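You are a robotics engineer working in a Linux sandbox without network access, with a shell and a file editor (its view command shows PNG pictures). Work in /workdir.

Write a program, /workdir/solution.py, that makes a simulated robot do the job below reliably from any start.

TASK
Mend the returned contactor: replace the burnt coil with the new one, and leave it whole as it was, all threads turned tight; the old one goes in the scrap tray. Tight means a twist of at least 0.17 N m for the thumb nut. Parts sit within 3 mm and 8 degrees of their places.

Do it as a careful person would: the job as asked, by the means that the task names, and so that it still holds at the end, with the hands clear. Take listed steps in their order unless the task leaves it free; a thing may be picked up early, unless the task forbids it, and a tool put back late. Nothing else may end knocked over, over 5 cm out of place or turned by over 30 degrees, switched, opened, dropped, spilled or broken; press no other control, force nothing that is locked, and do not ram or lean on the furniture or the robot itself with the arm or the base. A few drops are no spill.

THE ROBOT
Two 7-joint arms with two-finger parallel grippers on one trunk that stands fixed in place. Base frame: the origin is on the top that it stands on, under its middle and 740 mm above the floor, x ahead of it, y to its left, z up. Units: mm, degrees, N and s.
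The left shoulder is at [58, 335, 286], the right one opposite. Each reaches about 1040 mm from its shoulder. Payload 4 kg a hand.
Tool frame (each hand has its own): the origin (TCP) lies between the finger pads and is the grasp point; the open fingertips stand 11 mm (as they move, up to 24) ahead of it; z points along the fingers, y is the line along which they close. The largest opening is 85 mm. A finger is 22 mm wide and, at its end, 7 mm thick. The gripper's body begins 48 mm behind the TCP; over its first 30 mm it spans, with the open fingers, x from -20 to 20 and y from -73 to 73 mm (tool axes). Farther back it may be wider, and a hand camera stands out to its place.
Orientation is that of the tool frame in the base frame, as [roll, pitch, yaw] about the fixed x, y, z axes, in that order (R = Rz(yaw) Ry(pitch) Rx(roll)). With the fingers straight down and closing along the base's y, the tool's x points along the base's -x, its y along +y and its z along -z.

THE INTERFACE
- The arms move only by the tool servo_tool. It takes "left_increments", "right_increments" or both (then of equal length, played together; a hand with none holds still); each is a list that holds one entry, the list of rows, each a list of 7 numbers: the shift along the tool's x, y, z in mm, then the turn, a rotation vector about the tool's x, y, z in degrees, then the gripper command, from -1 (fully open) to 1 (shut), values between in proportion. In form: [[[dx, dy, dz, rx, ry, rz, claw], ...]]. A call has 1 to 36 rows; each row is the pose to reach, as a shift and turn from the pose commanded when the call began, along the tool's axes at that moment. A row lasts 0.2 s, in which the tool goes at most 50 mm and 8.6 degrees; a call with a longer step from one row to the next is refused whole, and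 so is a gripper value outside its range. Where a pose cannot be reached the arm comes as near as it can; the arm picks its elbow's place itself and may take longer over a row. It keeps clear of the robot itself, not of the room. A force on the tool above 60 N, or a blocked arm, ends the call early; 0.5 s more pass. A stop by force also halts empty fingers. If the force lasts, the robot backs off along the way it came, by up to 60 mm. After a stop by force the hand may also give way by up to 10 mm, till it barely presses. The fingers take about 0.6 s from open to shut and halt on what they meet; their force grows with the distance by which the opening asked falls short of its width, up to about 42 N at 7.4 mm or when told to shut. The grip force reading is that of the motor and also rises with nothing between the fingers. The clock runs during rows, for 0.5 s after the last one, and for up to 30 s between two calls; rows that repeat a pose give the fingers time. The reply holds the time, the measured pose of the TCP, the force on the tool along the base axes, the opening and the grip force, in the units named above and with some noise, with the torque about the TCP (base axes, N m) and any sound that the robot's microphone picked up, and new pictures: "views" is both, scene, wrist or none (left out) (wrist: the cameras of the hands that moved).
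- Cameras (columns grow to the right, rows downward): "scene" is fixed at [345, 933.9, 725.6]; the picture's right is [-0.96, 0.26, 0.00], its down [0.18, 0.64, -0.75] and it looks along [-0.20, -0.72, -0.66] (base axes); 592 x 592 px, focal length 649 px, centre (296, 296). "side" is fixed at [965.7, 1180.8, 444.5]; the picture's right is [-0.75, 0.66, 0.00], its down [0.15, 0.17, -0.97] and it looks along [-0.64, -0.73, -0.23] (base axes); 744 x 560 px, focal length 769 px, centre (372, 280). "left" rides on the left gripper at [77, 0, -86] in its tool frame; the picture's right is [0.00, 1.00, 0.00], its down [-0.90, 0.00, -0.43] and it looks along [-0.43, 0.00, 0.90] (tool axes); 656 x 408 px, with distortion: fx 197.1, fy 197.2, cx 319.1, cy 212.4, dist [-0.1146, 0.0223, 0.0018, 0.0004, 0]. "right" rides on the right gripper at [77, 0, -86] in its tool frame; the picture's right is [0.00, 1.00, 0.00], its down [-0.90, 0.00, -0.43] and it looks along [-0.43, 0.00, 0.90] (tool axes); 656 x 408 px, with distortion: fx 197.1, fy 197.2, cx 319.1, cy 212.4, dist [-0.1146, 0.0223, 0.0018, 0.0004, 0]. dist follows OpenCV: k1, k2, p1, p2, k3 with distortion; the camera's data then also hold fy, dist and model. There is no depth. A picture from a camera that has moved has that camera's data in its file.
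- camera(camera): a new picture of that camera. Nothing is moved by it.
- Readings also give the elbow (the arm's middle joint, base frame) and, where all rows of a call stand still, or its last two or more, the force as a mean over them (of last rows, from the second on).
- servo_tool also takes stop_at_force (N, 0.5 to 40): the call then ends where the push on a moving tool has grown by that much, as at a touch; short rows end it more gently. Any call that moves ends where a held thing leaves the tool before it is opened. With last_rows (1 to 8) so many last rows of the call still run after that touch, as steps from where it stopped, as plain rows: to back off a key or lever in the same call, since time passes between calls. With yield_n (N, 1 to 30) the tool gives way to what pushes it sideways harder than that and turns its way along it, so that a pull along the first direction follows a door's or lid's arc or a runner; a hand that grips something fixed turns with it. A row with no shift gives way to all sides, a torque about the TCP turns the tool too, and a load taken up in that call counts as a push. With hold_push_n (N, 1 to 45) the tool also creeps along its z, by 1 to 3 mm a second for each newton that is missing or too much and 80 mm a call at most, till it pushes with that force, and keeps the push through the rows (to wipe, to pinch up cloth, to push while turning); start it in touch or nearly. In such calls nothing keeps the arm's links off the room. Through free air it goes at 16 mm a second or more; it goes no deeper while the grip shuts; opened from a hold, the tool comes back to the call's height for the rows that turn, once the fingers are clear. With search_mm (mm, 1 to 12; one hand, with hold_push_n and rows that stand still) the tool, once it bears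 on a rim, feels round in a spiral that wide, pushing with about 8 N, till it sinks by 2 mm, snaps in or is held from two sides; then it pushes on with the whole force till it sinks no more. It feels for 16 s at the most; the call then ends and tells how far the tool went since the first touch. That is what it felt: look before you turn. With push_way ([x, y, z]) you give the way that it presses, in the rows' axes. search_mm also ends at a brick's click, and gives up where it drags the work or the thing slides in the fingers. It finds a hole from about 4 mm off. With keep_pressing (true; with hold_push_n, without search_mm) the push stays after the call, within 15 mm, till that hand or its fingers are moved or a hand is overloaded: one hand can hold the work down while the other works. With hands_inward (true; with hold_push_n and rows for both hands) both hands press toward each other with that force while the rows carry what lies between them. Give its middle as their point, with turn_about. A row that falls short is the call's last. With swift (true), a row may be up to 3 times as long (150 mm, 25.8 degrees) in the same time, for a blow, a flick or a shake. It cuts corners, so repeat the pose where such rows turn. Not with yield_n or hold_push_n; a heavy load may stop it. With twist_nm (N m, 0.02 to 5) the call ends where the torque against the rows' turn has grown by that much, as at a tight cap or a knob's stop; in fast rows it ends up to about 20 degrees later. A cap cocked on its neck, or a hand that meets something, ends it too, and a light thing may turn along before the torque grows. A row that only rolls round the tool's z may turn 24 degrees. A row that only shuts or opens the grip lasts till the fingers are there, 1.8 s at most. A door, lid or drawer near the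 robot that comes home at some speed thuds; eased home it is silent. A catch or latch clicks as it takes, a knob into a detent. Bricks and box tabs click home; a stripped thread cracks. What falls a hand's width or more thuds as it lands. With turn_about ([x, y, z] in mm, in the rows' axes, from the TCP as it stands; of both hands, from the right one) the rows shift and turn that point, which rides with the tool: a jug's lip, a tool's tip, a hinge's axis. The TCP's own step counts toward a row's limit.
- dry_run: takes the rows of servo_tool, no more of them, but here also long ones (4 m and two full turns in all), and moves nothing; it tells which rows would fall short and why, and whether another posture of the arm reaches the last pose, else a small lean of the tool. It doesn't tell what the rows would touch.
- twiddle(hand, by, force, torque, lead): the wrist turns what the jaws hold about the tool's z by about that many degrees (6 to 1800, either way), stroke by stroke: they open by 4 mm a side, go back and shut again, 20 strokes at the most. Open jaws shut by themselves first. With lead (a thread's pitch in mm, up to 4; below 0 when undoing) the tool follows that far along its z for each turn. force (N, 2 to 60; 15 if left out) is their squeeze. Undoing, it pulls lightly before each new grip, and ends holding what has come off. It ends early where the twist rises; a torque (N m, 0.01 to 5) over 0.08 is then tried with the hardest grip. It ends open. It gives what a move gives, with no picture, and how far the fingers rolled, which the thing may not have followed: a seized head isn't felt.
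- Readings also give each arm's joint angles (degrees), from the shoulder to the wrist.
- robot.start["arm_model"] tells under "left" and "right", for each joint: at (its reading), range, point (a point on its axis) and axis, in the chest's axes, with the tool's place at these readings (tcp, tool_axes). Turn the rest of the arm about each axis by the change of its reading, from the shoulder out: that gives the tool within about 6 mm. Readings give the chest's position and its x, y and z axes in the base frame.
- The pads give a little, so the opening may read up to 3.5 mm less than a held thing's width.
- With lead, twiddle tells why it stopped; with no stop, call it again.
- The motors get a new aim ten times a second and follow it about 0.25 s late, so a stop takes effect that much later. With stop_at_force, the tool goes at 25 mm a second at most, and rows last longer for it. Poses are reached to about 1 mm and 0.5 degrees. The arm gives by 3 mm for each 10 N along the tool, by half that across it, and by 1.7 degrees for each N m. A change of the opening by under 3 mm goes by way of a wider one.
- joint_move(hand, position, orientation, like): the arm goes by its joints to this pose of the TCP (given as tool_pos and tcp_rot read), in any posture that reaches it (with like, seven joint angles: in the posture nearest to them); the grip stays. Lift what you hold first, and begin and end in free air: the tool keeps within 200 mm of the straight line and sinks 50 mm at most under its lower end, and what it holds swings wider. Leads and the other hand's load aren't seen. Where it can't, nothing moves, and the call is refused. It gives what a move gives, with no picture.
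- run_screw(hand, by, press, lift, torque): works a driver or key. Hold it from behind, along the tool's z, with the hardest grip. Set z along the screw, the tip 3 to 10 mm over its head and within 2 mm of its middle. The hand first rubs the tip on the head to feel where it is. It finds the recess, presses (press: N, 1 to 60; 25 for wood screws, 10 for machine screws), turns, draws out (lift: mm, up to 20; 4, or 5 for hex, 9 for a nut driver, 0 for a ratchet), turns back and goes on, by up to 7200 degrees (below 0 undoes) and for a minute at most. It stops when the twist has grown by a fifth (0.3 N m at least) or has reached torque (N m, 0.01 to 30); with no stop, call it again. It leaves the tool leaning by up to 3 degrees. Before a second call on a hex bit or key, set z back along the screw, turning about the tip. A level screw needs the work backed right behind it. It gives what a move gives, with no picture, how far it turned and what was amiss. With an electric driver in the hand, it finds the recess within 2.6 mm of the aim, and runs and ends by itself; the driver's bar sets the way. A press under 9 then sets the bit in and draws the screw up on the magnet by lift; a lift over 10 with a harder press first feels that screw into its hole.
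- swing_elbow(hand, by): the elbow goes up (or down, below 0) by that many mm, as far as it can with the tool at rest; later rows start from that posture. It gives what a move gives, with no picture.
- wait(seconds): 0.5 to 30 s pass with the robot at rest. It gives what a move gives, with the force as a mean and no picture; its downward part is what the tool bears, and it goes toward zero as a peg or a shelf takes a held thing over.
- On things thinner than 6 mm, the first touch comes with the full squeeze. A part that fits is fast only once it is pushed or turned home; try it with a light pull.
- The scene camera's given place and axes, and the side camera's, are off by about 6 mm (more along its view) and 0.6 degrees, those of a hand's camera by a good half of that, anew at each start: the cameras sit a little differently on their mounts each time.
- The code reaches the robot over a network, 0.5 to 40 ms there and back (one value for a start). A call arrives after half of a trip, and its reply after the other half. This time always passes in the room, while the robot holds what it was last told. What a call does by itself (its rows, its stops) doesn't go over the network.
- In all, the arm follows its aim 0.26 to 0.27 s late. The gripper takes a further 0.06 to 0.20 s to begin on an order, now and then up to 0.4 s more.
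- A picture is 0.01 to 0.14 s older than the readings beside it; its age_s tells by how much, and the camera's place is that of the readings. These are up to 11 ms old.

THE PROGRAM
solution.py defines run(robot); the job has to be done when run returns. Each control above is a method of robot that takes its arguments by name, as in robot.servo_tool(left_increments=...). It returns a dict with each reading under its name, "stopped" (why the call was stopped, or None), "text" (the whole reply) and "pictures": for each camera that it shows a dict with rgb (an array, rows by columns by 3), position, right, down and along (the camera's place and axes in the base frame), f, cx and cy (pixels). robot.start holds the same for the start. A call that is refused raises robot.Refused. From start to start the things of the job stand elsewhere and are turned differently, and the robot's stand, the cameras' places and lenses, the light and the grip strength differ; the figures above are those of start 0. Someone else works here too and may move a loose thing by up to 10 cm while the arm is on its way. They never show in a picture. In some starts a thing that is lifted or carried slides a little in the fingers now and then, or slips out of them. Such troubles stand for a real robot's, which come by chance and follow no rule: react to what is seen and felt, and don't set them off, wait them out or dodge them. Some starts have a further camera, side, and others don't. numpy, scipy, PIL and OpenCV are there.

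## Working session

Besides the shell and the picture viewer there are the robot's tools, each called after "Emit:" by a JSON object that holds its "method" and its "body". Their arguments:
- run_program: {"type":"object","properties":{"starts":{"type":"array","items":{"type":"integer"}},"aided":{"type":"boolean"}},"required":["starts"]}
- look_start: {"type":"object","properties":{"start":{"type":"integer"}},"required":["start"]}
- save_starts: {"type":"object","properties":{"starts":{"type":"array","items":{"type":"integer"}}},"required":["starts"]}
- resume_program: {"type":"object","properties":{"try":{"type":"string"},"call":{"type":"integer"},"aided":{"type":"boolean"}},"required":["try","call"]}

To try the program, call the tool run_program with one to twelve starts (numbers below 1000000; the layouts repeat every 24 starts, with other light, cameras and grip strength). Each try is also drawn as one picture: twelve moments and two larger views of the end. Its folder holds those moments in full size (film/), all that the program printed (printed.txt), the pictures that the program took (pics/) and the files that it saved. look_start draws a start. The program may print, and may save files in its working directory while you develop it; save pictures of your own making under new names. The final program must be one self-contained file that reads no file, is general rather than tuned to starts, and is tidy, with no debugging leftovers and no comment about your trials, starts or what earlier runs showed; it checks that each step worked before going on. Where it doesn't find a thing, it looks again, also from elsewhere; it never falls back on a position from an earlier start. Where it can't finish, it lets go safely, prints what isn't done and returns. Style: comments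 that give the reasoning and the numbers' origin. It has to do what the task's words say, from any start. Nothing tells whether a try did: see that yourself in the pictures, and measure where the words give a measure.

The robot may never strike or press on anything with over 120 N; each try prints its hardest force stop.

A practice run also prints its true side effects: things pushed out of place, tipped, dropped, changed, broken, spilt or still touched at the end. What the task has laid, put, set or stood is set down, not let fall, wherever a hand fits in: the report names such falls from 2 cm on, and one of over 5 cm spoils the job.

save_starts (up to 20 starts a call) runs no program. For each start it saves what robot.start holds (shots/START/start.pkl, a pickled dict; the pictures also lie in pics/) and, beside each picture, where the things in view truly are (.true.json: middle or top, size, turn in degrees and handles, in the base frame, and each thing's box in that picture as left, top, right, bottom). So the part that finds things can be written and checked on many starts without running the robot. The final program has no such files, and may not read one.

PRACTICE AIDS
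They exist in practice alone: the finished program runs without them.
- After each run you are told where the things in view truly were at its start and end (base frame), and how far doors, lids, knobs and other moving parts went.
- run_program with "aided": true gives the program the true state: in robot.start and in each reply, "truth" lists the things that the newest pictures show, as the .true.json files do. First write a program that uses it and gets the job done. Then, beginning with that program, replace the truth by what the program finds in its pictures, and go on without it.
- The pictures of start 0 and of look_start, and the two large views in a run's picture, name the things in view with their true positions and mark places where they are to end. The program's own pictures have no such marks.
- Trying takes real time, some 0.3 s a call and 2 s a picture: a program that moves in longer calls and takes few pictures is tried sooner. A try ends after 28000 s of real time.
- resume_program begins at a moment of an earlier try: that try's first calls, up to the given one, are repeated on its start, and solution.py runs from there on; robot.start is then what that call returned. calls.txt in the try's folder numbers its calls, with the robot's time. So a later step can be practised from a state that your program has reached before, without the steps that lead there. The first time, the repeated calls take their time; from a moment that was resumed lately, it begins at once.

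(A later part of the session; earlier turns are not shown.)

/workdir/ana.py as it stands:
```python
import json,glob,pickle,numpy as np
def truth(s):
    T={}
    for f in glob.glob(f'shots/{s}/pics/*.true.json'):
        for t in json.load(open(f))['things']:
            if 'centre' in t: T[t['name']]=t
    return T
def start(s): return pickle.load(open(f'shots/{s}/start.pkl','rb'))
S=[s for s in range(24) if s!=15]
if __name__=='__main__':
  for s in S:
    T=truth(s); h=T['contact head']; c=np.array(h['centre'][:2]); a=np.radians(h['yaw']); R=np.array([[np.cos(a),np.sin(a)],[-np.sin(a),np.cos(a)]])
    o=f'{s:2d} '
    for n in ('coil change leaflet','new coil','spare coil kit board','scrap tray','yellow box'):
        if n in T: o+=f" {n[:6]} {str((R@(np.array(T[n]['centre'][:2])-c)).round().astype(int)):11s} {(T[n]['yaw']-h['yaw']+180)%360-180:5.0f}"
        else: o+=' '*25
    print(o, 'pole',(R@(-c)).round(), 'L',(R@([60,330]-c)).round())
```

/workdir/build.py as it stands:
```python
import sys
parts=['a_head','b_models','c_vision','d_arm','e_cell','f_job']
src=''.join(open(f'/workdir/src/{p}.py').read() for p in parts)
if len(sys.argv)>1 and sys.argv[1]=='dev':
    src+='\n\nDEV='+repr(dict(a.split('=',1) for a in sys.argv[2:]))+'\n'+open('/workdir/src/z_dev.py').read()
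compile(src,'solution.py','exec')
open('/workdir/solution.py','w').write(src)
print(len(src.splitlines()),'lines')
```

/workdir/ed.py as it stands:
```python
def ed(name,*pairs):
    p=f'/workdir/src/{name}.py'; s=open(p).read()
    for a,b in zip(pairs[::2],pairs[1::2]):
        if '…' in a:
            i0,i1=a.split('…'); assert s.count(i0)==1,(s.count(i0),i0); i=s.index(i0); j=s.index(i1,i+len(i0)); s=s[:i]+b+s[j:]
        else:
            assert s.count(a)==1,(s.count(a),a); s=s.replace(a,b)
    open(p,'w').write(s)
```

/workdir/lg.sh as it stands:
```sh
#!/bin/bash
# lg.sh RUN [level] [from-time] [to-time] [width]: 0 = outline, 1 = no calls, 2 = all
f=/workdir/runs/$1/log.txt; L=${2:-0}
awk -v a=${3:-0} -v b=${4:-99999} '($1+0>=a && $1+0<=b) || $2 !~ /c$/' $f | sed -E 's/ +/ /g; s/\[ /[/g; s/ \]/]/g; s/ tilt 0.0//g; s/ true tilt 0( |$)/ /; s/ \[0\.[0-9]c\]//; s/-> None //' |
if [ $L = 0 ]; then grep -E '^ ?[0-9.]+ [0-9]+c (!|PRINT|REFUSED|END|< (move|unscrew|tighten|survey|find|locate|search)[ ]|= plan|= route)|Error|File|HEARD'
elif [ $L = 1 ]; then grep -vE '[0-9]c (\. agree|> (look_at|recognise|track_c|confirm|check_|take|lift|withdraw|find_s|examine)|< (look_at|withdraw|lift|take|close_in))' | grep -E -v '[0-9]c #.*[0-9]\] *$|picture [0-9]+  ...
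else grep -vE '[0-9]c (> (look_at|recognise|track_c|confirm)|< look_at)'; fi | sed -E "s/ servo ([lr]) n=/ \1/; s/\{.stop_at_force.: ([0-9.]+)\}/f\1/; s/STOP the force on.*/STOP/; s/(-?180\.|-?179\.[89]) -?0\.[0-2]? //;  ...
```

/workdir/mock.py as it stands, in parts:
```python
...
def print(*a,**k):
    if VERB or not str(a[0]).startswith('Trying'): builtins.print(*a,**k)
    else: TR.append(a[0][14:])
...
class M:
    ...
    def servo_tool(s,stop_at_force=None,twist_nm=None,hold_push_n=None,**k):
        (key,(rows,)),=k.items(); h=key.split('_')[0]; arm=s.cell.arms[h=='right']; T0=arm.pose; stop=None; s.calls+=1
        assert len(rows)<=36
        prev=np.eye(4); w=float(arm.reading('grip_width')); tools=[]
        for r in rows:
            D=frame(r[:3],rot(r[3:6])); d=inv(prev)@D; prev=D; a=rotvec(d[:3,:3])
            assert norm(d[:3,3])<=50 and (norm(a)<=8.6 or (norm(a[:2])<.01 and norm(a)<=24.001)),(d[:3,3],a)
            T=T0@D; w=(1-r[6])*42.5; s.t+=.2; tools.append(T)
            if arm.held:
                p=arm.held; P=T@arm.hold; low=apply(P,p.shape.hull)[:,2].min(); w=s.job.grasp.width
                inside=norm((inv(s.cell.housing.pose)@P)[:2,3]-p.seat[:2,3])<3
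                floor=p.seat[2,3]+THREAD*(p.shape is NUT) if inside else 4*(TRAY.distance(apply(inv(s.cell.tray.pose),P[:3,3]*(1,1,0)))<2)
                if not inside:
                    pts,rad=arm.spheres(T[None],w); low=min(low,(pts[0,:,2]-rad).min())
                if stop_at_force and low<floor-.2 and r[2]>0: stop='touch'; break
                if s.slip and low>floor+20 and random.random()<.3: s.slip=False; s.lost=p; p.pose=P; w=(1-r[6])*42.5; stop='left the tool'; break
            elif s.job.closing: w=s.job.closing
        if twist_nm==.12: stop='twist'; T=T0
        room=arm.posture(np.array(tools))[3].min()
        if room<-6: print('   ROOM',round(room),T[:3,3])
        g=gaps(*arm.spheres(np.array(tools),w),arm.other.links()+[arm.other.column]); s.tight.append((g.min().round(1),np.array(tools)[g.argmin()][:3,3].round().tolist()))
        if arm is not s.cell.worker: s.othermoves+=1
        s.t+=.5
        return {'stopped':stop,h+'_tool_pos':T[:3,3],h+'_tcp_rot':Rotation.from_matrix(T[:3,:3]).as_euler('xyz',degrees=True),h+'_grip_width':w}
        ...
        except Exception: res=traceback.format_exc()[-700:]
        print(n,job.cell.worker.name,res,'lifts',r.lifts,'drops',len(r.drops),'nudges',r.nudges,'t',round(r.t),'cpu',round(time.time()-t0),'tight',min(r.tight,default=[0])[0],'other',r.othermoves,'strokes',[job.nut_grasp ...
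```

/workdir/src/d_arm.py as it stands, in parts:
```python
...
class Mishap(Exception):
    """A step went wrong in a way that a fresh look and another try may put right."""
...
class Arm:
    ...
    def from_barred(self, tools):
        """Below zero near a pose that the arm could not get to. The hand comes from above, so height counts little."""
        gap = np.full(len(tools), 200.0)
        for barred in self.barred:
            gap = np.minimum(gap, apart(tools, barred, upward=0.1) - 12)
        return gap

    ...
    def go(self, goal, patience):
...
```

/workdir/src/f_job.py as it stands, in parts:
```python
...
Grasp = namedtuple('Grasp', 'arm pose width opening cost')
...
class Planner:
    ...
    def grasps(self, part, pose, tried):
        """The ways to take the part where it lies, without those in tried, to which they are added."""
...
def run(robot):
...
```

```bash
cd /workdir; python3 - <<'E'
import ana
print(ana.start(2)['arm_model']['left']['range'])
E
sed -i "s/s.tight.append((g.min().round(1),np.array(tools)\[g.argmin()\]\[:3,3\].round().tolist()))/s.tight.append((g.min().round(1),np.array(tools)[g.argmin()][:3,3].round().tolist(),bearing(np.array(tools)[g.argmin()][:3,0]).round(),arm.other.polar(arm.other.aim)[:2].round().tolist(),arm.held and arm.held.name))/" mock.py; sed -i "s/; TR.clear()/; TR.clear(); VERB and print(*sorted(r.tight,key=lambda t:t[0])[:12],sep='\\\\n')/" mock.py; OMP_NUM_THREADS=1 python3 mock.py 2 | tail -26 | cut -c1-200; grep -c . runs/028_start2/log.txt; grep "dry_r" runs/028_start2/log.txt | cut -c1-100 | head -3;  ./lg.sh 028_start2 2 1090 1130 170 | grep "#" | head -14
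```

```text
[[-175.0, 175.0], [-126.0, 126.0], [-175.0, 175.0], [2.0, 145.0], [-175.0, 175.0], [-117.0, 117.0], [-175.0, 175.0]]
   take thumb nut left [  60.  -141.   116.7] up [0. 0. 1.] lean 0.0
   take thumb nut left [  60.  -209.   116.7] up [0. 0. 1.] lean 0.0
   take head left [  60.  -175.    79.1] up [0. 0. 1.] lean 7.0
   take armature left [  60.  -175.    70.1] up [0. 0. 1.] lean 7.0
   take burnt coil left [  61.5 -175.    40.5] up [0. 0. 1.] lean 7.0
   take new coil right [ 153. -420.   21.] up [0. 0. 1.] lean 30.0
   take new coil left [ 220.  -275.    15.6] up [ 0. -0.  1.] lean 7.0
   take armature left [ -60.  -175.    21.1] up [0. 0. 1.] lean 7.0
   take head left [180.   45.   23.1] up [0. 0. 1.] lean 7.0
   take thumb nut left [180.  -75.    8.6] up [0. 0. 1.] lean 0.0
   take thumb nut left [ 200.  -175.     8.6] up [ 0. -0.  1.] lean 0.0
2 left ok lifts 11 drops 0 nudges 0 t 731 cpu 14 tight -19.3 other 22 strokes [216.0, 36.0] {}
(np.float64(-19.3), [85.0, -252.0, 164.0], np.float64(120.0), [-105.0, 490.0], 'thumb nut')
(np.float64(-16.1), [82.0, -248.0, 164.0], np.float64(120.0), [-105.0, 490.0], 'thumb nut')
(np.float64(11.6), [56.0, -175.0, 170.0], np.float64(-92.0), [-90.0, 380.0], 'armature')
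(np.float64(11.6), [58.0, -175.0, 165.0], np.float64(-92.0), [-90.0, 380.0], None)
(np.float64(11.9), [60.0, -175.0, 92.0], np.float64(-90.0), [-90.0, 380.0], None)
(np.float64(11.9), [60.0, -175.0, 92.0], np.float64(-90.0), [-90.0, 380.0], None)
(np.float64(11.9), [60.0, -175.0, 95.0], np.float64(-90.0), [-90.0, 380.0], 'head')
(np.float64(11.9), [60.0, -175.0, 124.0], np.float64(-90.0), [-90.0, 380.0], 'head')
(np.float64(11.9), [60.0, -175.0, 89.0], np.float64(-90.0), [-90.0, 380.0], None)
(np.float64(11.9), [60.0, -175.0, 89.0], np.float64(-90.0), [-90.0, 380.0], None)
(np.float64(11.9), [60.0, -175.0, 92.0], np.float64(-90.0), [-90.0, 380.0], 'armature')
(np.float64(11.9), [60.0, -175.0, 115.0], np.float64(-90.0), [-90.0, 380.0], 'armature')
1472
 112.8    21c   #45 dry_r l n=36 [  0.   0.   0.   0.   0. 116.]  -> [  60.8 -141.   130.1] [179.9  
 112.8    21c   #46 dry_r l n=36 [   0.    0.    0.    0.    0. -116.]  -> [  60.8 -141.   130.1] [1
 237.1    22c   #81 dry_r l n=36 [ 0.  0.  0.  0.  0. 50.]  -> [  60.7 -208.3  129.5] [180.   -0.2 1
1090.5 55c #505 l14 [0.4 0.3 -30.6 -0.1 0. 41.4] -> [55. -209.6 195.3] [170.7] F [0. 0.4 0.1] T -0.01 w 38.3 0.1 q [-10 76 68 94] el32 SHORT 
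1091.3 55c #506 swing l n=0 {'by': 300} -> [55. -209.7 195.4] [170.8] F [0.5 0.2 -0.2] T -0.01 w 38.3 0.0 q [-10 76 68 94] el32 SHORT 
1093.4 55c #507 wait l n=0 {'seconds': 1.5} -> [54.9 -209.7 195.4] [170.8] F [-0.3 0. 0.3] T 0.02 w 38.3 0.0 q [-10 76 68 94] el32 
1094.1 55c #508 l4 [0. 0. -30.] -> [54.9 -209.7 195.4] [170.8] F [-0.1 -0.2 -0.8] T -0.01 w 38.3 0.1 q [-10 76 68 94] el32 SHORT 
1095.0 55c #509 swing l n=0 {'by': 300} -> [54.9 -209.7 195.4] [170.8] F [0.6 0.3 0.9] T 0.02 w 38.3 0.1 q [-10 76 68 94] el32 SHORT 
1098.2 55c #510 l13 [7.8 48.7 -184.7 -0.1 -0.1 -8.7] -> [55.9 -161.6 379.5] [179.4] F [0.2 -0.1 -0.3] T -0.02 w 38.3 0.0 q [-11 61 94 87] el23 
1099.0 55c #511 swing l n=0 {'by': 300} -> [55.9 -161.8 379.2] [179.4] F [0. 0. 0.4] T 0.0 w 38.3 0.0 q [-11 61 94 87] el23 SHORT 
1099.8 55c #512 swing l n=0 {'by': 300} -> [55.9 -161.7 379.3] [179.4] F [-0.1 0. -0.4] T 0.02 w 38.3 0.1 q [-11 61 94 87] el23 SHORT 
1103.1 55c #513 l13 [-4.7 -47.4 183.7 -0.1 -0.2 11.8] -> [59.5 -207.1 196.5] [179.7 0.1 167.4] F [-0.9 0.1 -0.9] T 0.01 w 38.3 0.0 q [-12 76 68 97] el37 
1103.1 55c #514 picture 131 left
1104.1 56c #515 l1 [-0.4 -0.4 -0.] -> [59.4 -207.1 196.5] [179.7 0. 167.4] F [-0.2 -0.8 -0.5] T -0.01 w 38.3 0.1 q [-12 76 68 97] el37 
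1107.3 56c #516 l13 [-0.3 -0.9 60.2 0.1 0. -0.1] f5 -> [59.9 -207.3 136.6] [179.7 0.1 167.4] F [-0.3 -0.6 0.8] T 0.0 w 38.3 0.0 q [-11 81 60 96] el34 
1107.3 56c #517 picture 132 left
1108.2 56c #518 l1 [0.4 -0.2 0.3 0.1 0. 0.] f5 -> [59.9 -208.3 136.7] [179.7 0. 167.4] F [0.1 -0.7 0.3] T 0.02 w 38.3 0.0 q [-11 81 60 96] el34 
```

```bash
cd /workdir; python3 - <<'E'
from ed import ed
ed('d_arm', '''        if self.from_barred(ends)[1] < barred:
            return None
''', '''        if self.from_barred(ends)[1] < barred or end_gaps[1] < min(-3, end_gaps[0]):
            return None
''')
ed('f_job', '''        if len(run) < 6:
            raise Mishap('there is no room to turn a thumb nut')
''', '''        if not run:
            raise Mishap('there is no room to turn a thumb nut')
''', '''        return Grasp(arm, grasps[run[len(run) // 2]], width, width + 14, 0), 12.0 * ((len(run) - 1) // 2)
''', '''        # Only the robot itself makes a run short, and there the servo knows best how far it can go.
        return Grasp(arm, grasps[run[len(run) // 2]], width, width + 14, 0), max(72.0, 12.0 * ((len(run) - 1) // 2))
''', '''        if way * (ahead - back) < 30:
''', '''        if way * (ahead - back) < 20:
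''', '''            stroke = angle - 30 if not fast else angle
            stroke = min(stroke, 168) if not fast else stroke
''', '''            stroke = angle if fast else min(168, max(angle - 30, angle / 2))    # leaves room to draw it up
''')
E
(OMP_NUM_THREADS=1 python3 mock.py 0,1,2,3,4,5,6,7,8,9,10,11 > m1.txt 2>&1 &) ; OMP_NUM_THREADS=1 timeout 500 python3 mock.py 12,13,14,16,17,18,19,20,21,22,23 > m2.txt 2>&1; sleep 10; cat m1.txt m2.txt | cut -c1-230; python3 build.py dev limit=2400
```

```text
0 right ok lifts 12 drops 0 nudges 0 t 673 cpu 17 tight 3.4 other 40 strokes [120.0, 216.0] {}
1 left ok lifts 10 drops 0 nudges 0 t 560 cpu 5 tight 25.5 other 3 strokes [216.0, 216.0] {}
2 left ok lifts 11 drops 0 nudges 0 t 638 cpu 14 tight 4.6 other 22 strokes [216.0, 72.0] {}
3 left ok lifts 10 drops 0 nudges 0 t 535 cpu 4 tight 76.5 other 2 strokes [216.0, 216.0] {}
4 right ok lifts 11 drops 0 nudges 0 t 589 cpu 9 tight -3.0 other 13 strokes [216.0, 168.0] {}
5 left ok lifts 12 drops 0 nudges 0 t 665 cpu 15 tight 4.8 other 22 strokes [216.0, 72.0] {}
6 left ok lifts 10 drops 0 nudges 0 t 556 cpu 4 tight 18.2 other 3 strokes [216.0, 216.0] {}
7 left ok lifts 10 drops 0 nudges 0 t 547 cpu 4 tight 109.5 other 2 strokes [216.0, 216.0] {}
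8 right ok lifts 11 drops 0 nudges 0 t 616 cpu 10 tight -2.9 other 24 strokes [216.0, 168.0] {}
9 left ok lifts 10 drops 0 nudges 0 t 560 cpu 5 tight 43.0 other 2 strokes [216.0, 216.0] {}
10 right ok lifts 11 drops 0 nudges 0 t 590 cpu 8 tight -3.0 other 10 strokes [216.0, 168.0] {}
11 left ok lifts 10 drops 0 nudges 0 t 539 cpu 3 tight 83.9 other 2 strokes [216.0, 216.0] {}
12 left ok lifts 10 drops 0 nudges 0 t 553 cpu 6 tight 85.4 other 1 strokes [216.0, 216.0] {}
13 right ok lifts 11 drops 0 nudges 0 t 585 cpu 9 tight -3.1 other 11 strokes [216.0, 168.0] {}
14 right ok lifts 11 drops 0 nudges 0 t 610 cpu 13 tight 3.6 other 25 strokes [120.0, 216.0] {}
16 right ok lifts 11 drops 0 nudges 0 t 604 cpu 10 tight -2.9 other 13 strokes [216.0, 168.0] {}
17 left ok lifts 10 drops 0 nudges 0 t 547 cpu 4 tight 42.3 other 2 strokes [216.0, 216.0] {}
18 right ok lifts 12 drops 0 nudges 0 t 668 cpu 23 tight 6.9 other 24 strokes [120.0, 216.0] {}
19 left ok lifts 10 drops 0 nudges 0 t 556 cpu 4 tight 34.5 other 2 strokes [216.0, 216.0] {}
20 left ok lifts 11 drops 0 nudges 0 t 590 cpu 5 tight 37.8 other 14 strokes [216.0, 216.0] {}
21 right ok lifts 11 drops 0 nudges 0 t 605 cpu 7 tight -3.0 other 26 strokes [216.0, 168.0] {}
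22 right ok lifts 11 drops 0 nudges 0 t 643 cpu 12 tight -3.1 other 31 strokes [216.0, 168.0] {}
23 left ok lifts 11 drops 0 nudges 0 t 597 cpu 7 tight 55.5 other 16 strokes [216.0, 216.0] {}
2425 lines
```

```bash
cd /workdir && ls && wc -l src/*.py solution.py && tail -5 solution.py
```

```text
__pycache__
ana.py
build.py
devlib.py
dry.pkl
ed.py
explore_full.py
gmap.py
lg.sh
m1.txt
m2.txt
mm.py
mock.py
montage.py
off.py
pics
runs
shots
solution.py
src
src_bak1
src_bak2
src_bak3
start0
sv.py
t1.py
t10.py
t11.py
t12.py
t13.py
t14.py
t15.py
t16.py
t17.py
t18.py
t19.py
t2.py
t20.py
t21.py
t22.py
t23.py
t3.py
t4.py
t5.py
t6.py
t7.py
t8.py
t9.py
t_overlay.py
vt.py
    88 src/a_head.py
   193 src/b_models.py
   298 src/c_vision.py
   430 src/d_arm.py
   473 src/e_cell.py
   724 src/f_job.py
    21 src/x_dry.py
    30 src/x_play.py
    39 src/x_resume.py
   216 src/z_dev.py
  2425 solution.py
  4937 total
        _run(_Proxy(robot))
    except Exception:
        _log(traceback.format_exc())
        print(traceback.format_exc()[-400:])
    _log('END')
```

Emit:
{"method": "run_program", "body": {"starts": [2,9,12,1,16,19,20,14], "aided": true}}

```text
start 2: the program ran to its end; ended at 1262 s after 560 calls; force stops 0; side effects: none; picture: runs/031_start2/film.png
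truly, at the start (base frame, mm): new coil middle [153.0, -420.0, 21.0], turned 103.0 degrees; contact head middle [60.0, -175.0, 79.0], turned 90.0 degrees; thumb nut middle [60.0, -209.0, 110.0], turned 90.0 degrees; thumb nut middle [60.0, -141.0, 110.0], turned 90.0 degrees; burnt coil middle [62.0, -175.0, 42.0], turned 90.0 degrees; scrap tray top [51.0, 156.0, 4.0], turned 65.0 degrees; spare coil kit board middle [137.0, -503.0, 4.0], turned 108.0 degrees
truly, at the end (base frame, mm): new coil middle [62.0, -176.0, 42.0], turned 90.0 degrees; contact head middle [60.0, -175.0, 79.0], turned 90.0 degrees; thumb nut middle [60.0, -209.0, 110.0], turned 160.0 degrees; thumb nut middle [60.0, -141.0, 110.0], turned -4.0 degrees; burnt coil middle [52.0, 152.0, 21.0], turned 123.0 degrees; scrap tray top [51.0, 156.0, 4.0], turned 65.0 degrees; magnet housing middle [60.0, -175.0, 62.0], turned 90.0 degrees; repair jig middle [60.0, -175.0, 9.0], turned 90.0 degrees; coil change leaflet middle [-225.0, -208.0, 133.0], turned 105.0 degrees; spare coil kit board middle [137.0, -503.0, 4.0], turned 108.0 degrees; scrap tray middle [51.0, 156.0, 15.0], turned 65.0 degrees
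Trying again: a part slipped out of the fingers.
Trying again: a part slipped out of the fingers.
Trying again: the thumb nut is not where it was.
Trying again: the left arm fell short of a pose.
The contactor is mended.

start 9: the program ran to its end; ended at 823 s after 361 calls; force stops 0; side effects: none; picture: runs/031_start9/film.png
truly, at the start (base frame, mm): new coil middle [390.0, 566.0, 17.0], turned 53.0 degrees; contact head middle [364.0, 378.0, 79.0], turned -135.0 degrees; thumb nut middle [388.0, 402.0, 110.0], turned -135.0 degrees; thumb nut middle [340.0, 354.0, 110.0], turned -135.0 degrees; burnt coil middle [363.0, 379.0, 42.0], turned -135.0 degrees; scrap tray top [126.0, 114.0, 4.0], turned -130.0 degrees; spare coil kit board middle [541.0, 593.0, 4.0], turned -133.0 degrees; coil change leaflet middle [522.0, 225.0, 133.0], turned -122.0 degrees; magnet housing middle [364.0, 378.0, 62.0], turned -135.0 degrees; repair jig middle [364.0, 378.0, 9.0], turned -135.0 degrees; scrap tray middle [126.0, 114.0, 15.0], turned -130.0 degrees; yellow box middle [138.0, -74.0, 8.0], turned -134.0 degrees
truly, at the end (base frame, mm): new coil middle [363.0, 380.0, 42.0], turned -135.0 degrees; contact head middle [364.0, 378.0, 79.0], turned -136.0 degrees; thumb nut middle [388.0, 402.0, 110.0], turned 102.0 degrees; thumb nut middle [340.0, 354.0, 110.0], turned 107.0 degrees; burnt coil middle [126.0, 112.0, 21.0], turned 105.0 degrees; scrap tray top [126.0, 114.0, 4.0], turned -130.0 degrees; magnet housing middle [364.0, 378.0, 62.0], turned -135.0 degrees; repair jig middle [364.0, 378.0, 9.0], turned -135.0 degrees; coil change leaflet middle [522.0, 225.0, 133.0], turned -122.0 degrees; spare coil kit board middle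 [541.0, 593.0, 4.0], turned -133.0 degrees
The contactor is mended.

start 12: the program ran to its end; ended at 1275 s after 607 calls; force stops 0; side effects: none; picture: runs/031_start12/film.png
truly, at the start (base frame, mm): new coil middle [253.0, 442.0, 17.0], turned 149.0 degrees; contact head middle [329.0, 343.0, 79.0], turned -135.0 degrees; thumb nut middle [353.0, 367.0, 110.0], turned -135.0 degrees; thumb nut middle [305.0, 319.0, 110.0], turned -135.0 degrees; burnt coil middle [328.0, 344.0, 42.0], turned -135.0 degrees; scrap tray top [98.0, 117.0, 4.0], turned -120.0 degrees; spare coil kit board middle [486.0, 620.0, 4.0], turned -174.0 degrees; coil change leaflet middle [518.0, 147.0, 133.0], turned -126.0 degrees; magnet housing middle [329.0, 343.0, 62.0], turned -135.0 degrees; repair jig middle [329.0, 343.0, 9.0], turned -135.0 degrees; scrap tray middle [98.0, 117.0, 15.0], turned -120.0 degrees
truly, at the end (base frame, mm): new coil middle [327.0, 344.0, 42.0], turned -136.0 degrees; contact head middle [329.0, 344.0, 79.0], turned -136.0 degrees; thumb nut middle [353.0, 367.0, 110.0], turned 90.0 degrees; thumb nut middle [304.0, 319.0, 110.0], turned -54.0 degrees; burnt coil middle [99.0, 112.0, 21.0], turned 106.0 degrees; scrap tray top [98.0, 117.0, 4.0], turned -120.0 degrees; magnet housing middle [329.0, 343.0, 62.0], turned -136.0 degrees; repair jig middle [329.0, 343.0, 9.0], turned -135.0 degrees; coil change leaflet middle [518.0, 147.0, 133.0], turned -126.0 degrees; spare coil kit board middle [486.0, 620.0, 4.0], turned -174.0 degrees; scrap tray middle [98.0, 117.0, 15.0], turned -120.0 degrees
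Trying again: a part slipped out of the fingers.
Trying again: the fingers met something beside the armature.
Trying again: the fingers met something beside the armature.
Trying again: the armature has shifted.
Trying again: the fingers met something beside the armature.
Trying again: the thumb nut is not where it was.
The contactor is mended.

start 1: the program ran to its end; ended at 895 s after 396 calls; force stops 0; side effects: none; picture: runs/031_start1/film.png
truly, at the start (base frame, mm): new coil middle [480.0, 492.0, 17.0], turned -78.0 degrees; contact head middle [364.0, 378.0, 79.0], turned -135.0 degrees; thumb nut middle [388.0, 402.0, 110.0], turned -135.0 degrees; thumb nut middle [340.0, 354.0, 110.0], turned -135.0 degrees; burnt coil middle [363.0, 379.0, 42.0], turned -135.0 degrees; scrap tray top [130.0, 132.0, 4.0], turned -138.0 degrees; magnet housing middle [364.0, 378.0, 62.0], turned -135.0 degrees; repair jig middle [364.0, 378.0, 9.0], turned -135.0 degrees; spare coil kit board middle [558.0, 639.0, 4.0], turned -131.0 degrees; coil change leaflet middle [564.0, 235.0, 133.0], turned -141.0 degrees; scrap tray middle [130.0, 132.0, 15.0], turned -138.0 degrees; yellow box middle [138.0, -74.0, 8.0], turned -134.0 degrees
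truly, at the end (base frame, mm): new coil middle [363.0, 380.0, 42.0], turned -136.0 degrees; contact head middle [364.0, 379.0, 79.0], turned -136.0 degrees; thumb nut middle [388.0, 402.0, 110.0], turned 73.0 degrees; thumb nut middle [340.0, 355.0, 110.0], turned 84.0 degrees; burnt coil middle [129.0, 128.0, 21.0], turned 105.0 degrees; scrap tray top [130.0, 132.0, 4.0], turned -138.0 degrees; magnet housing middle [364.0, 378.0, 62.0], turned -136.0 degrees; repair jig middle [364.0, 378.0, 9.0], turned -135.0 degrees; coil change leaflet middle [564.0, 235.0, 133.0], turned -141.0 degrees; spare coil kit board middle [558.0, 639.0, 4.0], turned -131.0 degrees; scrap tray middle [130.0, 132.0, 15.0], turned -138.0 degrees
Trying again: a part slipped out of the fingers.
The contactor is mended.

start 16: the program ran to its end; ended at 906 s after 393 calls; force stops 0; side effects: none; picture: runs/031_start16/film.png
truly, at the start (base frame, mm): new coil middle [221.0, 403.0, 17.0], turned 37.0 degrees; contact head middle [140.0, 175.0, 79.0], turned -90.0 degrees; thumb nut middle [140.0, 209.0, 110.0], turned -90.0 degrees; thumb nut middle [140.0, 141.0, 110.0], turned -90.0 degrees; burnt coil middle [138.0, 175.0, 42.0], turned -90.0 degrees; scrap tray top [70.0, -148.0, 4.0], turned -107.0 degrees; coil change leaflet middle [397.0, 96.0, 133.0], turned -78.0 degrees; magnet housing middle [140.0, 175.0, 62.0], turned -90.0 degrees; repair jig middle [140.0, 175.0, 9.0], turned -90.0 degrees
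truly, at the end (base frame, mm): new coil middle [138.0, 176.0, 42.0], turned -91.0 degrees; contact head middle [140.0, 176.0, 79.0], turned -91.0 degrees; thumb nut middle [140.0, 209.0, 110.0], turned 128.0 degrees; thumb nut middle [139.0, 141.0, 110.0], turned 149.0 degrees; burnt coil middle [78.0, -129.0, 21.0], turned -121.0 degrees; scrap tray top [70.0, -148.0, 4.0], turned -107.0 degrees; magnet housing middle [140.0, 175.0, 62.0], turned -91.0 degrees; repair jig middle [140.0, 175.0, 9.0], turned -90.0 degrees; coil change leaflet middle [397.0, 96.0, 133.0], turned -78.0 degrees; spare coil kit board middle [65.0, 466.0, 4.0], turned -96.0 degrees; scrap tray middle [70.0, -148.0, 15.0], turned -107.0 degrees
The contactor is mended.

start 19: the program ran to its end; ended at 770 s after 343 calls; force stops 0; side effects: none; picture: runs/031_start19/film.png
truly, at the start (base frame, mm): new coil middle [495.0, 596.0, 23.0], turned -10.0 degrees; contact head middle [364.0, 378.0, 79.0], turned -135.0 degrees; thumb nut middle [388.0, 402.0, 110.0], turned -135.0 degrees; thumb nut middle [340.0, 354.0, 110.0], turned -135.0 degrees; burnt coil middle [363.0, 379.0, 42.0], turned -135.0 degrees; scrap tray top [96.0, 163.0, 4.0], turned -127.0 degrees; spare coil kit board middle [547.0, 541.0, 4.0], turned -132.0 degrees; magnet housing middle [364.0, 378.0, 62.0], turned -135.0 degrees; repair jig middle [364.0, 378.0, 9.0], turned -135.0 degrees; coil change leaflet middle [600.0, 198.0, 133.0], turned -135.0 degrees; yellow box middle [138.0, -74.0, 8.0], turned -134.0 degrees; scrap tray middle [96.0, 163.0, 15.0], turned -127.0 degrees
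truly, at the end (base frame, mm): new coil middle [362.0, 379.0, 42.0], turned -136.0 degrees; contact head middle [363.0, 378.0, 79.0], turned -136.0 degrees; thumb nut middle [388.0, 402.0, 110.0], turned 173.0 degrees; thumb nut middle [339.0, 354.0, 110.0], turned -153.0 degrees; burnt coil middle [96.0, 157.0, 21.0], turned 107.0 degrees; scrap tray top [96.0, 163.0, 4.0], turned -127.0 degrees; magnet housing middle [364.0, 378.0, 62.0], turned -135.0 degrees; repair jig middle [364.0, 378.0, 9.0], turned -135.0 degrees; spare coil kit board middle [547.0, 541.0, 4.0], turned -132.0 degrees; coil change leaflet middle [600.0, 198.0, 133.0], turned -135.0 degrees; scrap tray middle [96.0, 163.0, 15.0], turned -127.0 degrees
The contactor is mended.

start 20: the program ran to its end; ended at 836 s after 355 calls; force stops 0; side effects: none; picture: runs/031_start20/film.png
truly, at the start (base frame, mm): new coil middle [353.0, 291.0, 17.0], turned -52.0 degrees; contact head middle [294.0, 378.0, 79.0], turned -135.0 degrees; thumb nut middle [318.0, 402.0, 110.0], turned -135.0 degrees; thumb nut middle [269.0, 354.0, 110.0], turned -135.0 degrees; burnt coil middle [292.0, 379.0, 42.0], turned -135.0 degrees; scrap tray top [81.0, 169.0, 4.0], turned -135.0 degrees; coil change leaflet middle [440.0, 156.0, 133.0], turned -129.0 degrees; magnet housing middle [294.0, 378.0, 62.0], turned -135.0 degrees; spare coil kit board middle [447.0, 551.0, 4.0], turned -107.0 degrees; repair jig middle [294.0, 378.0, 9.0], turned -135.0 degrees
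truly, at the end (base frame, mm): new coil middle [292.0, 379.0, 42.0], turned -136.0 degrees; contact head middle [294.0, 378.0, 79.0], turned -136.0 degrees; thumb nut middle [318.0, 402.0, 110.0], turned 104.0 degrees; thumb nut middle [269.0, 355.0, 110.0], turned 64.0 degrees; burnt coil middle [86.0, 162.0, 21.0], turned 135.0 degrees; scrap tray top [81.0, 169.0, 4.0], turned -135.0 degrees; magnet housing middle [294.0, 378.0, 62.0], turned -136.0 degrees; repair jig middle [294.0, 378.0, 9.0], turned -135.0 degrees; spare coil kit board middle [447.0, 551.0, 4.0], turned -107.0 degrees; coil change leaflet middle [440.0, 156.0, 133.0], turned -129.0 degrees; scrap tray middle [81.0, 169.0, 15.0], turned -135.0 degrees; yellow box middle [67.0, -74.0, 8.0], turned -134.0 degrees
The contactor is mended.

start 14: the program ran to its end; ended at 950 s after 418 calls; force stops 0; side effects: none; picture: runs/031_start14/film.png
truly, at the start (base frame, mm): new coil middle [53.0, -121.0, 23.0], turned 75.0 degrees; contact head middle [110.0, 175.0, 79.0], turned 90.0 degrees; thumb nut middle [110.0, 141.0, 110.0], turned 90.0 degrees; thumb nut middle [110.0, 209.0, 110.0], turned 90.0 degrees; burnt coil middle [112.0, 175.0, 42.0], turned 90.0 degrees; scrap tray top [188.0, 475.0, 4.0], turned 58.0 degrees; scrap tray middle [188.0, 475.0, 15.0], turned 58.0 degrees; magnet housing middle [110.0, 175.0, 62.0], turned 90.0 degrees; spare coil kit board middle [128.0, -124.0, 4.0], turned 75.0 degrees; repair jig middle [110.0, 175.0, 9.0], turned 90.0 degrees
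truly, at the end (base frame, mm): new coil middle [112.0, 175.0, 42.0], turned 89.0 degrees; sprung armature middle [111.0, 175.0, 70.0], turned 89.0 degrees; contact head middle [111.0, 175.0, 79.0], turned 90.0 degrees; thumb nut middle [110.0, 141.0, 110.0], turned -50.0 degrees; thumb nut middle [111.0, 209.0, 110.0], turned -24.0 degrees; burnt coil middle [181.0, 459.0, 21.0], turned -58.0 degrees; scrap tray top [188.0, 475.0, 4.0], turned 58.0 degrees; magnet housing middle [110.0, 175.0, 62.0], turned 90.0 degrees; repair jig middle [110.0, 175.0, 9.0], turned 90.0 degrees; coil change leaflet middle [-191.0, 136.0, 133.0], turned 86.0 degrees; spare coil kit board middle [128.0, -124.0, 4.0], turned 75.0 degrees; yellow box middle [-50.0, 655.0, 8.0], turned 91.0 degrees; scrap tray middle [188.0, 475.0, 15.0], turned 58.0 degrees
The contactor is mended.
```

```bash
cd /workdir && cat src/a_head.py src/b_models.py
```

```text
import contextlib
import copy
import functools
import heapq
import itertools
import re
from collections import namedtuple

import cv2
import numpy as np
from scipy.spatial import ConvexHull
from scipy.spatial.transform import Rotation

# ---------------------------------------------------------------------------
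# Geometry. Millimetres and degrees throughout; a pose is a 4x4 matrix.
# ---------------------------------------------------------------------------

X, Y, Z = np.eye(3)


def norm(v):
    return np.linalg.norm(v, axis=-1)


def unit(v):
    v = np.asarray(v, float)
    return v / (norm(v)[..., None] + 1e-12)


def wrap(angle):
    return (angle + 180.0) % 360.0 - 180.0


def angle_between(a, b):
    return np.degrees(np.arccos(np.clip(np.sum(unit(a) * unit(b), axis=-1), -1, 1)))


def bearing(v):
    return np.degrees(np.arctan2(v[..., 1], v[..., 0]))


def rot(vector):
    return cv2.Rodrigues(np.radians(np.asarray(vector, float)))[0]


def rotvec(R):
    return Rotation.from_matrix(R).as_rotvec(degrees=True)


def swing(a, b):
    """The shortest rotation that takes the direction a to b."""
    axis = np.cross(a, b)
    if norm(axis) < 1e-9:
        axis = np.cross(a, X if abs(a[0]) < 0.9 else Y)
    return rot(unit(axis) * angle_between(a, b))


def frame(place=(0, 0, 0), R=None):
    T = np.eye(4)
    T[:3, 3] = place
    if R is not None:
        T[:3, :3] = R
    return T


def inv(T):
    return frame(-T[:3, :3].T @ T[:3, 3], T[:3, :3].T)


def apply(T, points):
    return np.asarray(points, float) @ T[:3, :3].T + T[:3, 3]


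def shifted(T, shift):
    return frame(shift) @ T


def turned(T, vector, about):
    R = rot(vector)
    return frame(about - R @ about, R) @ T


def part_of(T, share):
    return frame(T[:3, 3] * share, rot(rotvec(T[:3, :3]) * share))


def tilt_of(T):
    return angle_between(T[:3, 2], Z)


# ---------------------------------------------------------------------------
# What the things look like: boxes and discs of a few materials.
# ---------------------------------------------------------------------------

# Mean and spread of each material's colour, measured against the bench top:
# log brightness, red minus green, yellow minus blue (see View.colour).
COLOURS = {
    'bench': ((0.02, 0.00, 0.00), (0.17, 0.015, 0.022)),
    'shade': ((-0.45, 0.00, 0.00), (0.30, 0.020, 0.030)),
    'grey': ((-0.08, 0.00, 0.00), (0.28, 0.015, 0.022)),
    'white': ((0.05, 0.01, 0.00), (0.25, 0.020, 0.028)),
    'metal': ((-0.25, 0.00, 0.00), (0.35, 0.018, 0.025)),
    'print': ((-0.45, 0.00, 0.00), (0.40, 0.030, 0.040)),
    'steel': ((-0.70, -0.02, -0.06), (0.40, 0.022, 0.032)),
    'slate': ((-0.45, -0.03, -0.08), (0.30, 0.018, 0.030)),
    'black': ((-1.35, 0.00, 0.00), (0.40, 0.035, 0.045)),
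    'soot': ((-1.40, 0.08, 0.07), (0.35, 0.060, 0.060)),
    'hole': ((-1.10, 0.15, 0.20), (0.50, 0.200, 0.250)),
    'brass': ((-0.20, 0.18, 0.50), (0.40, 0.050, 0.120)),
    'yellow': ((-0.25, 0.12, 0.52), (0.30, 0.050, 0.160)),
    'copper': ((-0.70, 0.45, 0.42), (0.35, 0.150, 0.130)),
    'brown': ((-0.80, 0.27, 0.22), (0.35, 0.090, 0.080)),
    'red': ((-0.70, 0.80, 0.42), (0.42, 0.230, 0.130)),
    'blue': ((-0.50, -0.27, -0.56), (0.22, 0.070, 0.110)),
}
MATERIALS = list(COLOURS)
MEAN, SPREAD = (np.array([COLOURS[m][k] for m in MATERIALS], np.float32) for k in (0, 1))
CORNERS = np.array(list(itertools.product((-1, 1), repeat=3)), float)


def box(material, x, y, z, mirror=''):
    """Ranges are (from, to), or a full width about zero. Mirrored copies by axis name."""
    lo, hi = np.array([(-r / 2, r / 2) if np.isscalar(r) else r for r in (x, y, z)], float).T
    signs = itertools.product(*[(1, -1) if axis in mirror else (1,) for axis in 'xyz'])
    return [(material, False, (lo + hi) / 2 * s, (hi - lo) / 2) for s in signs]


def disc(material, x, y, diameter, z, mirror=''):
    r = diameter / 2
    return [(material, True, mid, half)
            for _, _, mid, half in box(material, (x - r, x + r), (y - r, y + r), z, mirror)]


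class Shape:
    def __init__(self, *groups):
        self.solids = [solid for group in groups for solid in group]
        self.material = np.array([MATERIALS.index(s[0]) for s in self.solids])
        self.round, self.mid, self.half = (np.array([s[k] for s in self.solids]) for k in (1, 2, 3))
        turn = np.radians(np.arange(0, 360, 15))
        rims = np.vstack([np.c_[np.cos(turn), np.sin(turn), np.full(len(turn), z)] for z in (-1, 1)])
        points = np.vstack([mid + half * (rims if is_round else CORNERS)
                            for _, is_round, mid, half in self.solids])
        self.hull = points[ConvexHull(points).vertices]
        self.centre = (points.min(0) + points.max(0)) / 2
        self.size = np.ptp(points, axis=0)
        self.radius = norm(points - self.centre).max()
        self.balance = np.average(self.mid, axis=0, weights=self.half.prod(1))    # about its centre of mass

    def at(self, place):
        """The solids, moved, to build a larger shape from."""
        return [(m, is_round, mid + place, half) for m, is_round, mid, half in self.solids]

    def cast(self, eye, rays):
        """For each ray: the distance to the surface, the solid, and the axis of the face met."""
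        o = (np.asarray(eye).reshape(1, -1, 3) - self.mid[:, None]).astype(np.float32)
        d = np.where(np.abs(rays) < 1e-7, 1e-7, rays).astype(np.float32)
        half = self.half.astype(np.float32)
        near, far = [], []
        for k in range(3):
            middle, width = -o[..., k] / d[:, k], half[:, k, None] / np.abs(d[:, k])
            near.append(middle - width)
            far.append(middle + width)
        for i in np.flatnonzero(self.round):
            a = d[:, 0] ** 2 + d[:, 1] ** 2
            middle = -(o[i, :, 0] * d[:, 0] + o[i, :, 1] * d[:, 1]) / a
            miss = (o[i, :, 0] * d[:, 1] - o[i, :, 1] * d[:, 0]) ** 2 / a
            chord = (half[i, 0] ** 2 - miss) / a
            width = np.sign(chord) * np.sqrt(np.abs(chord))
            near[0][i] = near[1][i] = middle - width
            far[0][i] = far[1][i] = middle + width
        enter = np.maximum(np.maximum(near[0], near[1]), near[2])
        leave = np.minimum(np.minimum(far[0], far[1]), far[2])
        enter[(enter > leave) | (enter < 0)] = np.inf
        solid, ray = enter.argmin(0), np.arange(len(d))
        return enter[solid, ray], solid, np.argmax([n[solid, ray] for n in near], axis=0)

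    def outline(self, eye, spacing):
        """Points on all edges, with their directions and solids. Some will be hidden."""
        parts = []

        def line(i, mid, half):
            n = int(2 * norm(half) / spacing + 0.3)
            t = (2 * np.arange(n) + 1)[:, None] / max(n, 1) - 1
            parts.append(np.c_[mid + 0.9 * t * half, np.tile(unit(half), (n, 1)), np.full(n, i)])

        for i, (_, is_round, mid, half) in enumerate(self.solids):
            facing = np.where(eye > mid, 1.0, -1.0)
            # A printed patch has no thickness to speak of: only its near face counts.
            ends = [(facing[k],) if half[k] < 0.3 else (-1, 1) for k in range(3)]
            if is_round:
                turn = np.linspace(0, 2 * np.pi, max(6, int(2 * np.pi * half[0] / spacing)), endpoint=False)
                out = np.c_[np.cos(turn), np.sin(turn), 0 * turn]
                for end in ends[2]:
                    parts.append(np.c_[mid + (out + end * Z) * half, np.cross(Z, out), np.full(len(out), i)])
                toward = (eye - mid) * (1, 1, 0)
                aside = np.degrees(np.arccos(min(1.0, half[0] / (norm(toward) + 1e-9))))
                for side in (-1, 1):
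                    line(i, mid + half[0] * rot(side * aside * Z) @ unit(toward), half * Z)
            else:
                for k in range(3):
                    for corner in itertools.product(*[(0,) if j == k else ends[j] for j in range(3)]):
                        line(i, mid + half * corner, half * np.eye(3)[k])
        table = np.vstack(parts)
        return table[:, :3], table[:, 3:6], table[:, 6].astype(int)

    def distance(self, points):
        """From points in the shape's frame to its surface; below zero inside."""
        d = np.abs(points[..., None, :] - self.mid)
        gap = d - self.half
        gap[..., self.round, 0] = norm(d[..., self.round, :2]) - self.half[self.round, 0]
        gap[..., self.round, 1] = -np.inf
        return (norm(np.maximum(gap, 0)) + np.minimum(gap.max(-1), 0)).min(-1)


def coil(flange, winding, terminal, *label):
    return Shape(box(flange, 36, 42, (0, 3)), box(winding, 34, 40, (3, 28)), box(flange, 36, 42, (28, 31)),
                 box('hole', 15.2, 15.2, (-0.05, 31.05)), box(terminal, 27, (-24, -20), (20, 30)), *label)


# Measured in close pictures. Each part's origin is the middle of its underside, x runs along
# the contactor, and -y is its front, where the jig's label asks for the coil's terminals.
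JIG = Shape(box('slate', 160, 110, (0, 10)), box('yellow', 84, (-53, -42), (10, 10.4)),
            box('metal', 88, (29, 37.5), (10, 17), 'y'), box('metal', (44.7, 53.5), 56, (10, 17), 'x'))
HOUSING = Shape(box('black', 88, 56, (10, 15)), box('black', (27, 44), 56, (15, 56), 'x'),
                box('black', (27, 40.4), 49, (56, 63), 'x'), disc('metal', 34, 0, 6, (63, 114), 'x'),
                box('yellow', 42, (-27.5, -23), (15, 20)), box('steel', 51.4, 14, (15, 25)),
                box('steel', 13, 14, (25, 45)), box('steel', (19.5, 25.7), 14, (25, 45), 'x'))
NEW_COIL = coil('white', 'copper', 'yellow', box('grey', 27, (-20.2, -20), (5, 20)))
BURNT_COIL = coil('brown', 'soot', 'brown')
ARMATURE = Shape(box('steel', 51.4, 14, (19.5, 27)), box('steel', (19.5, 25.7), 14, (0, 19.5), 'x'),
                 box('steel', 13, 14, (0, 19.5)), disc('print', 0, 0, 24, (6.5, 19.5)),
                 box('red', 17, 45.6, (27, 32)), box('red', 10.2, 39.6, (32, 42.2)))
HEAD = Shape(box('grey', 88, 56, (38, 46)), box('grey', 88, (25, 28), (0, 38), 'y'),
             box('grey', (41, 44), 50, (0, 38), 'x'), box('shade', 82, 50, (1, 38)),
             box('red', 10, 18, (46, 46.2)), disc('hole', 34, 0, 7.5, (46, 46.05), 'x'),
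             box('brass', (15, 29), (27.9, 28.05), (20.5, 34), 'xy'), box('brass', 14, (27.9, 28.05), (20.5, 34), 'y'),
             box('hole', (17.7, 26.3), (28, 28.1), (22, 30), 'xy'), box('hole', 8.6, (28, 28.1), (22, 30), 'y'),
             box('print', 46, (27.9, 28.05), (3, 15), 'y'))
NUT = Shape(disc('brass', 0, 0, 14, (0, 6)), disc('brass', 0, 0, 24.7, (6, 17)),
            disc('hole', 0, 0, 6.4, (-0.05, 17.05)))
TRAY = Shape(box('red', 150, 120, (0, 4)), box('red', 150, (56, 60), (4, 30), 'y'),
             box('red', (71, 75), 112, (4, 30), 'x'))
BOARD = Shape(box('blue', 120, 130, (0, 8)))
# The leaflet leans back on a stand. Its frame lies in the sheet; the patches are its drawings.
LEAFLET = Shape(box('white', 420, (0, 297), (-3, 0)), box('grey', (56, 189), (24, 108), (0, 0.1)),
                disc('brass', 73, 66, 37, (0, 0.2)), disc('brass', 171, 66, 37, (0, 0.2)),
                box('red', (114.5, 129.5), (52, 80), (0, 0.2)), box('black', (-72, 17), (20, 62), (0, 0.1)),
                disc('brass', -54, 119, 21, (0, 0.2)), disc('brass', -6, 101, 21, (0, 0.2)),
                disc('brass', -120, 127, 23, (0, 0.2)), box('black', (-194, -120), (155, 195), (0, 0.1)))
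LEAFLET_PANEL = Shape(LEAFLET.solids[1:5])
LEAFLET_LEAN = rot(62 * X)
LEAFLET_STAND = Shape(box('grey', 420, (70, 200), (0, 125)), box('grey', 420, (135, 200), (125, 250)))
# The bench stands in a corner, with another one at its right. Plain walls give a camera nothing
# to hold on to, so the arms keep within these bounds round the jig, which include all of the work.
BOUNDS = Shape(box('grey', 3000, (535, 700), (0, 1500)), box('grey', (-950, -775), 3000, (0, 1500)),
               box('grey', (1080, 1250), 3000, (0, 400)))
# The pads of the open gripper in the tool frame, as a calibrated hand camera shows them.
PADS = Shape(box('print', (-11.8, 12), (43.5, 49.1), (-26.5, 11.6), 'y'))


def fingertip(opening):
    """How far the fingertips stand ahead of the TCP: they swing on links 57 mm long."""
    return min(24.0, np.sqrt(57.15 ** 2 - (opening / 2 - 5.1) ** 2) - 32.2)


def finger_shape(opening):
    """The gripper as its own camera sees it, a little too large, to tell what it hides."""
    inner, tip = opening / 2, fingertip(opening)
    return Shape(box('black', 25, (inner - 1, inner + 9), (tip - 45, tip + 1.5), 'y'),
                 box('black', 24, (inner + 9, inner + 18), (tip - 45, tip - 4), 'y'),
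                 box('black', 42, (0.6 * inner - 2, inner + 40), (-70, tip - 38), 'y'),
                 box('black', 50, 170, (-110, -46)))


class Thing:
    def __init__(self, name, shape, pose=None):
        self.name, self.shape, self.pose = name, shape, pose

    @property
    def centre(self):
        return apply(self.pose, self.shape.centre)
```

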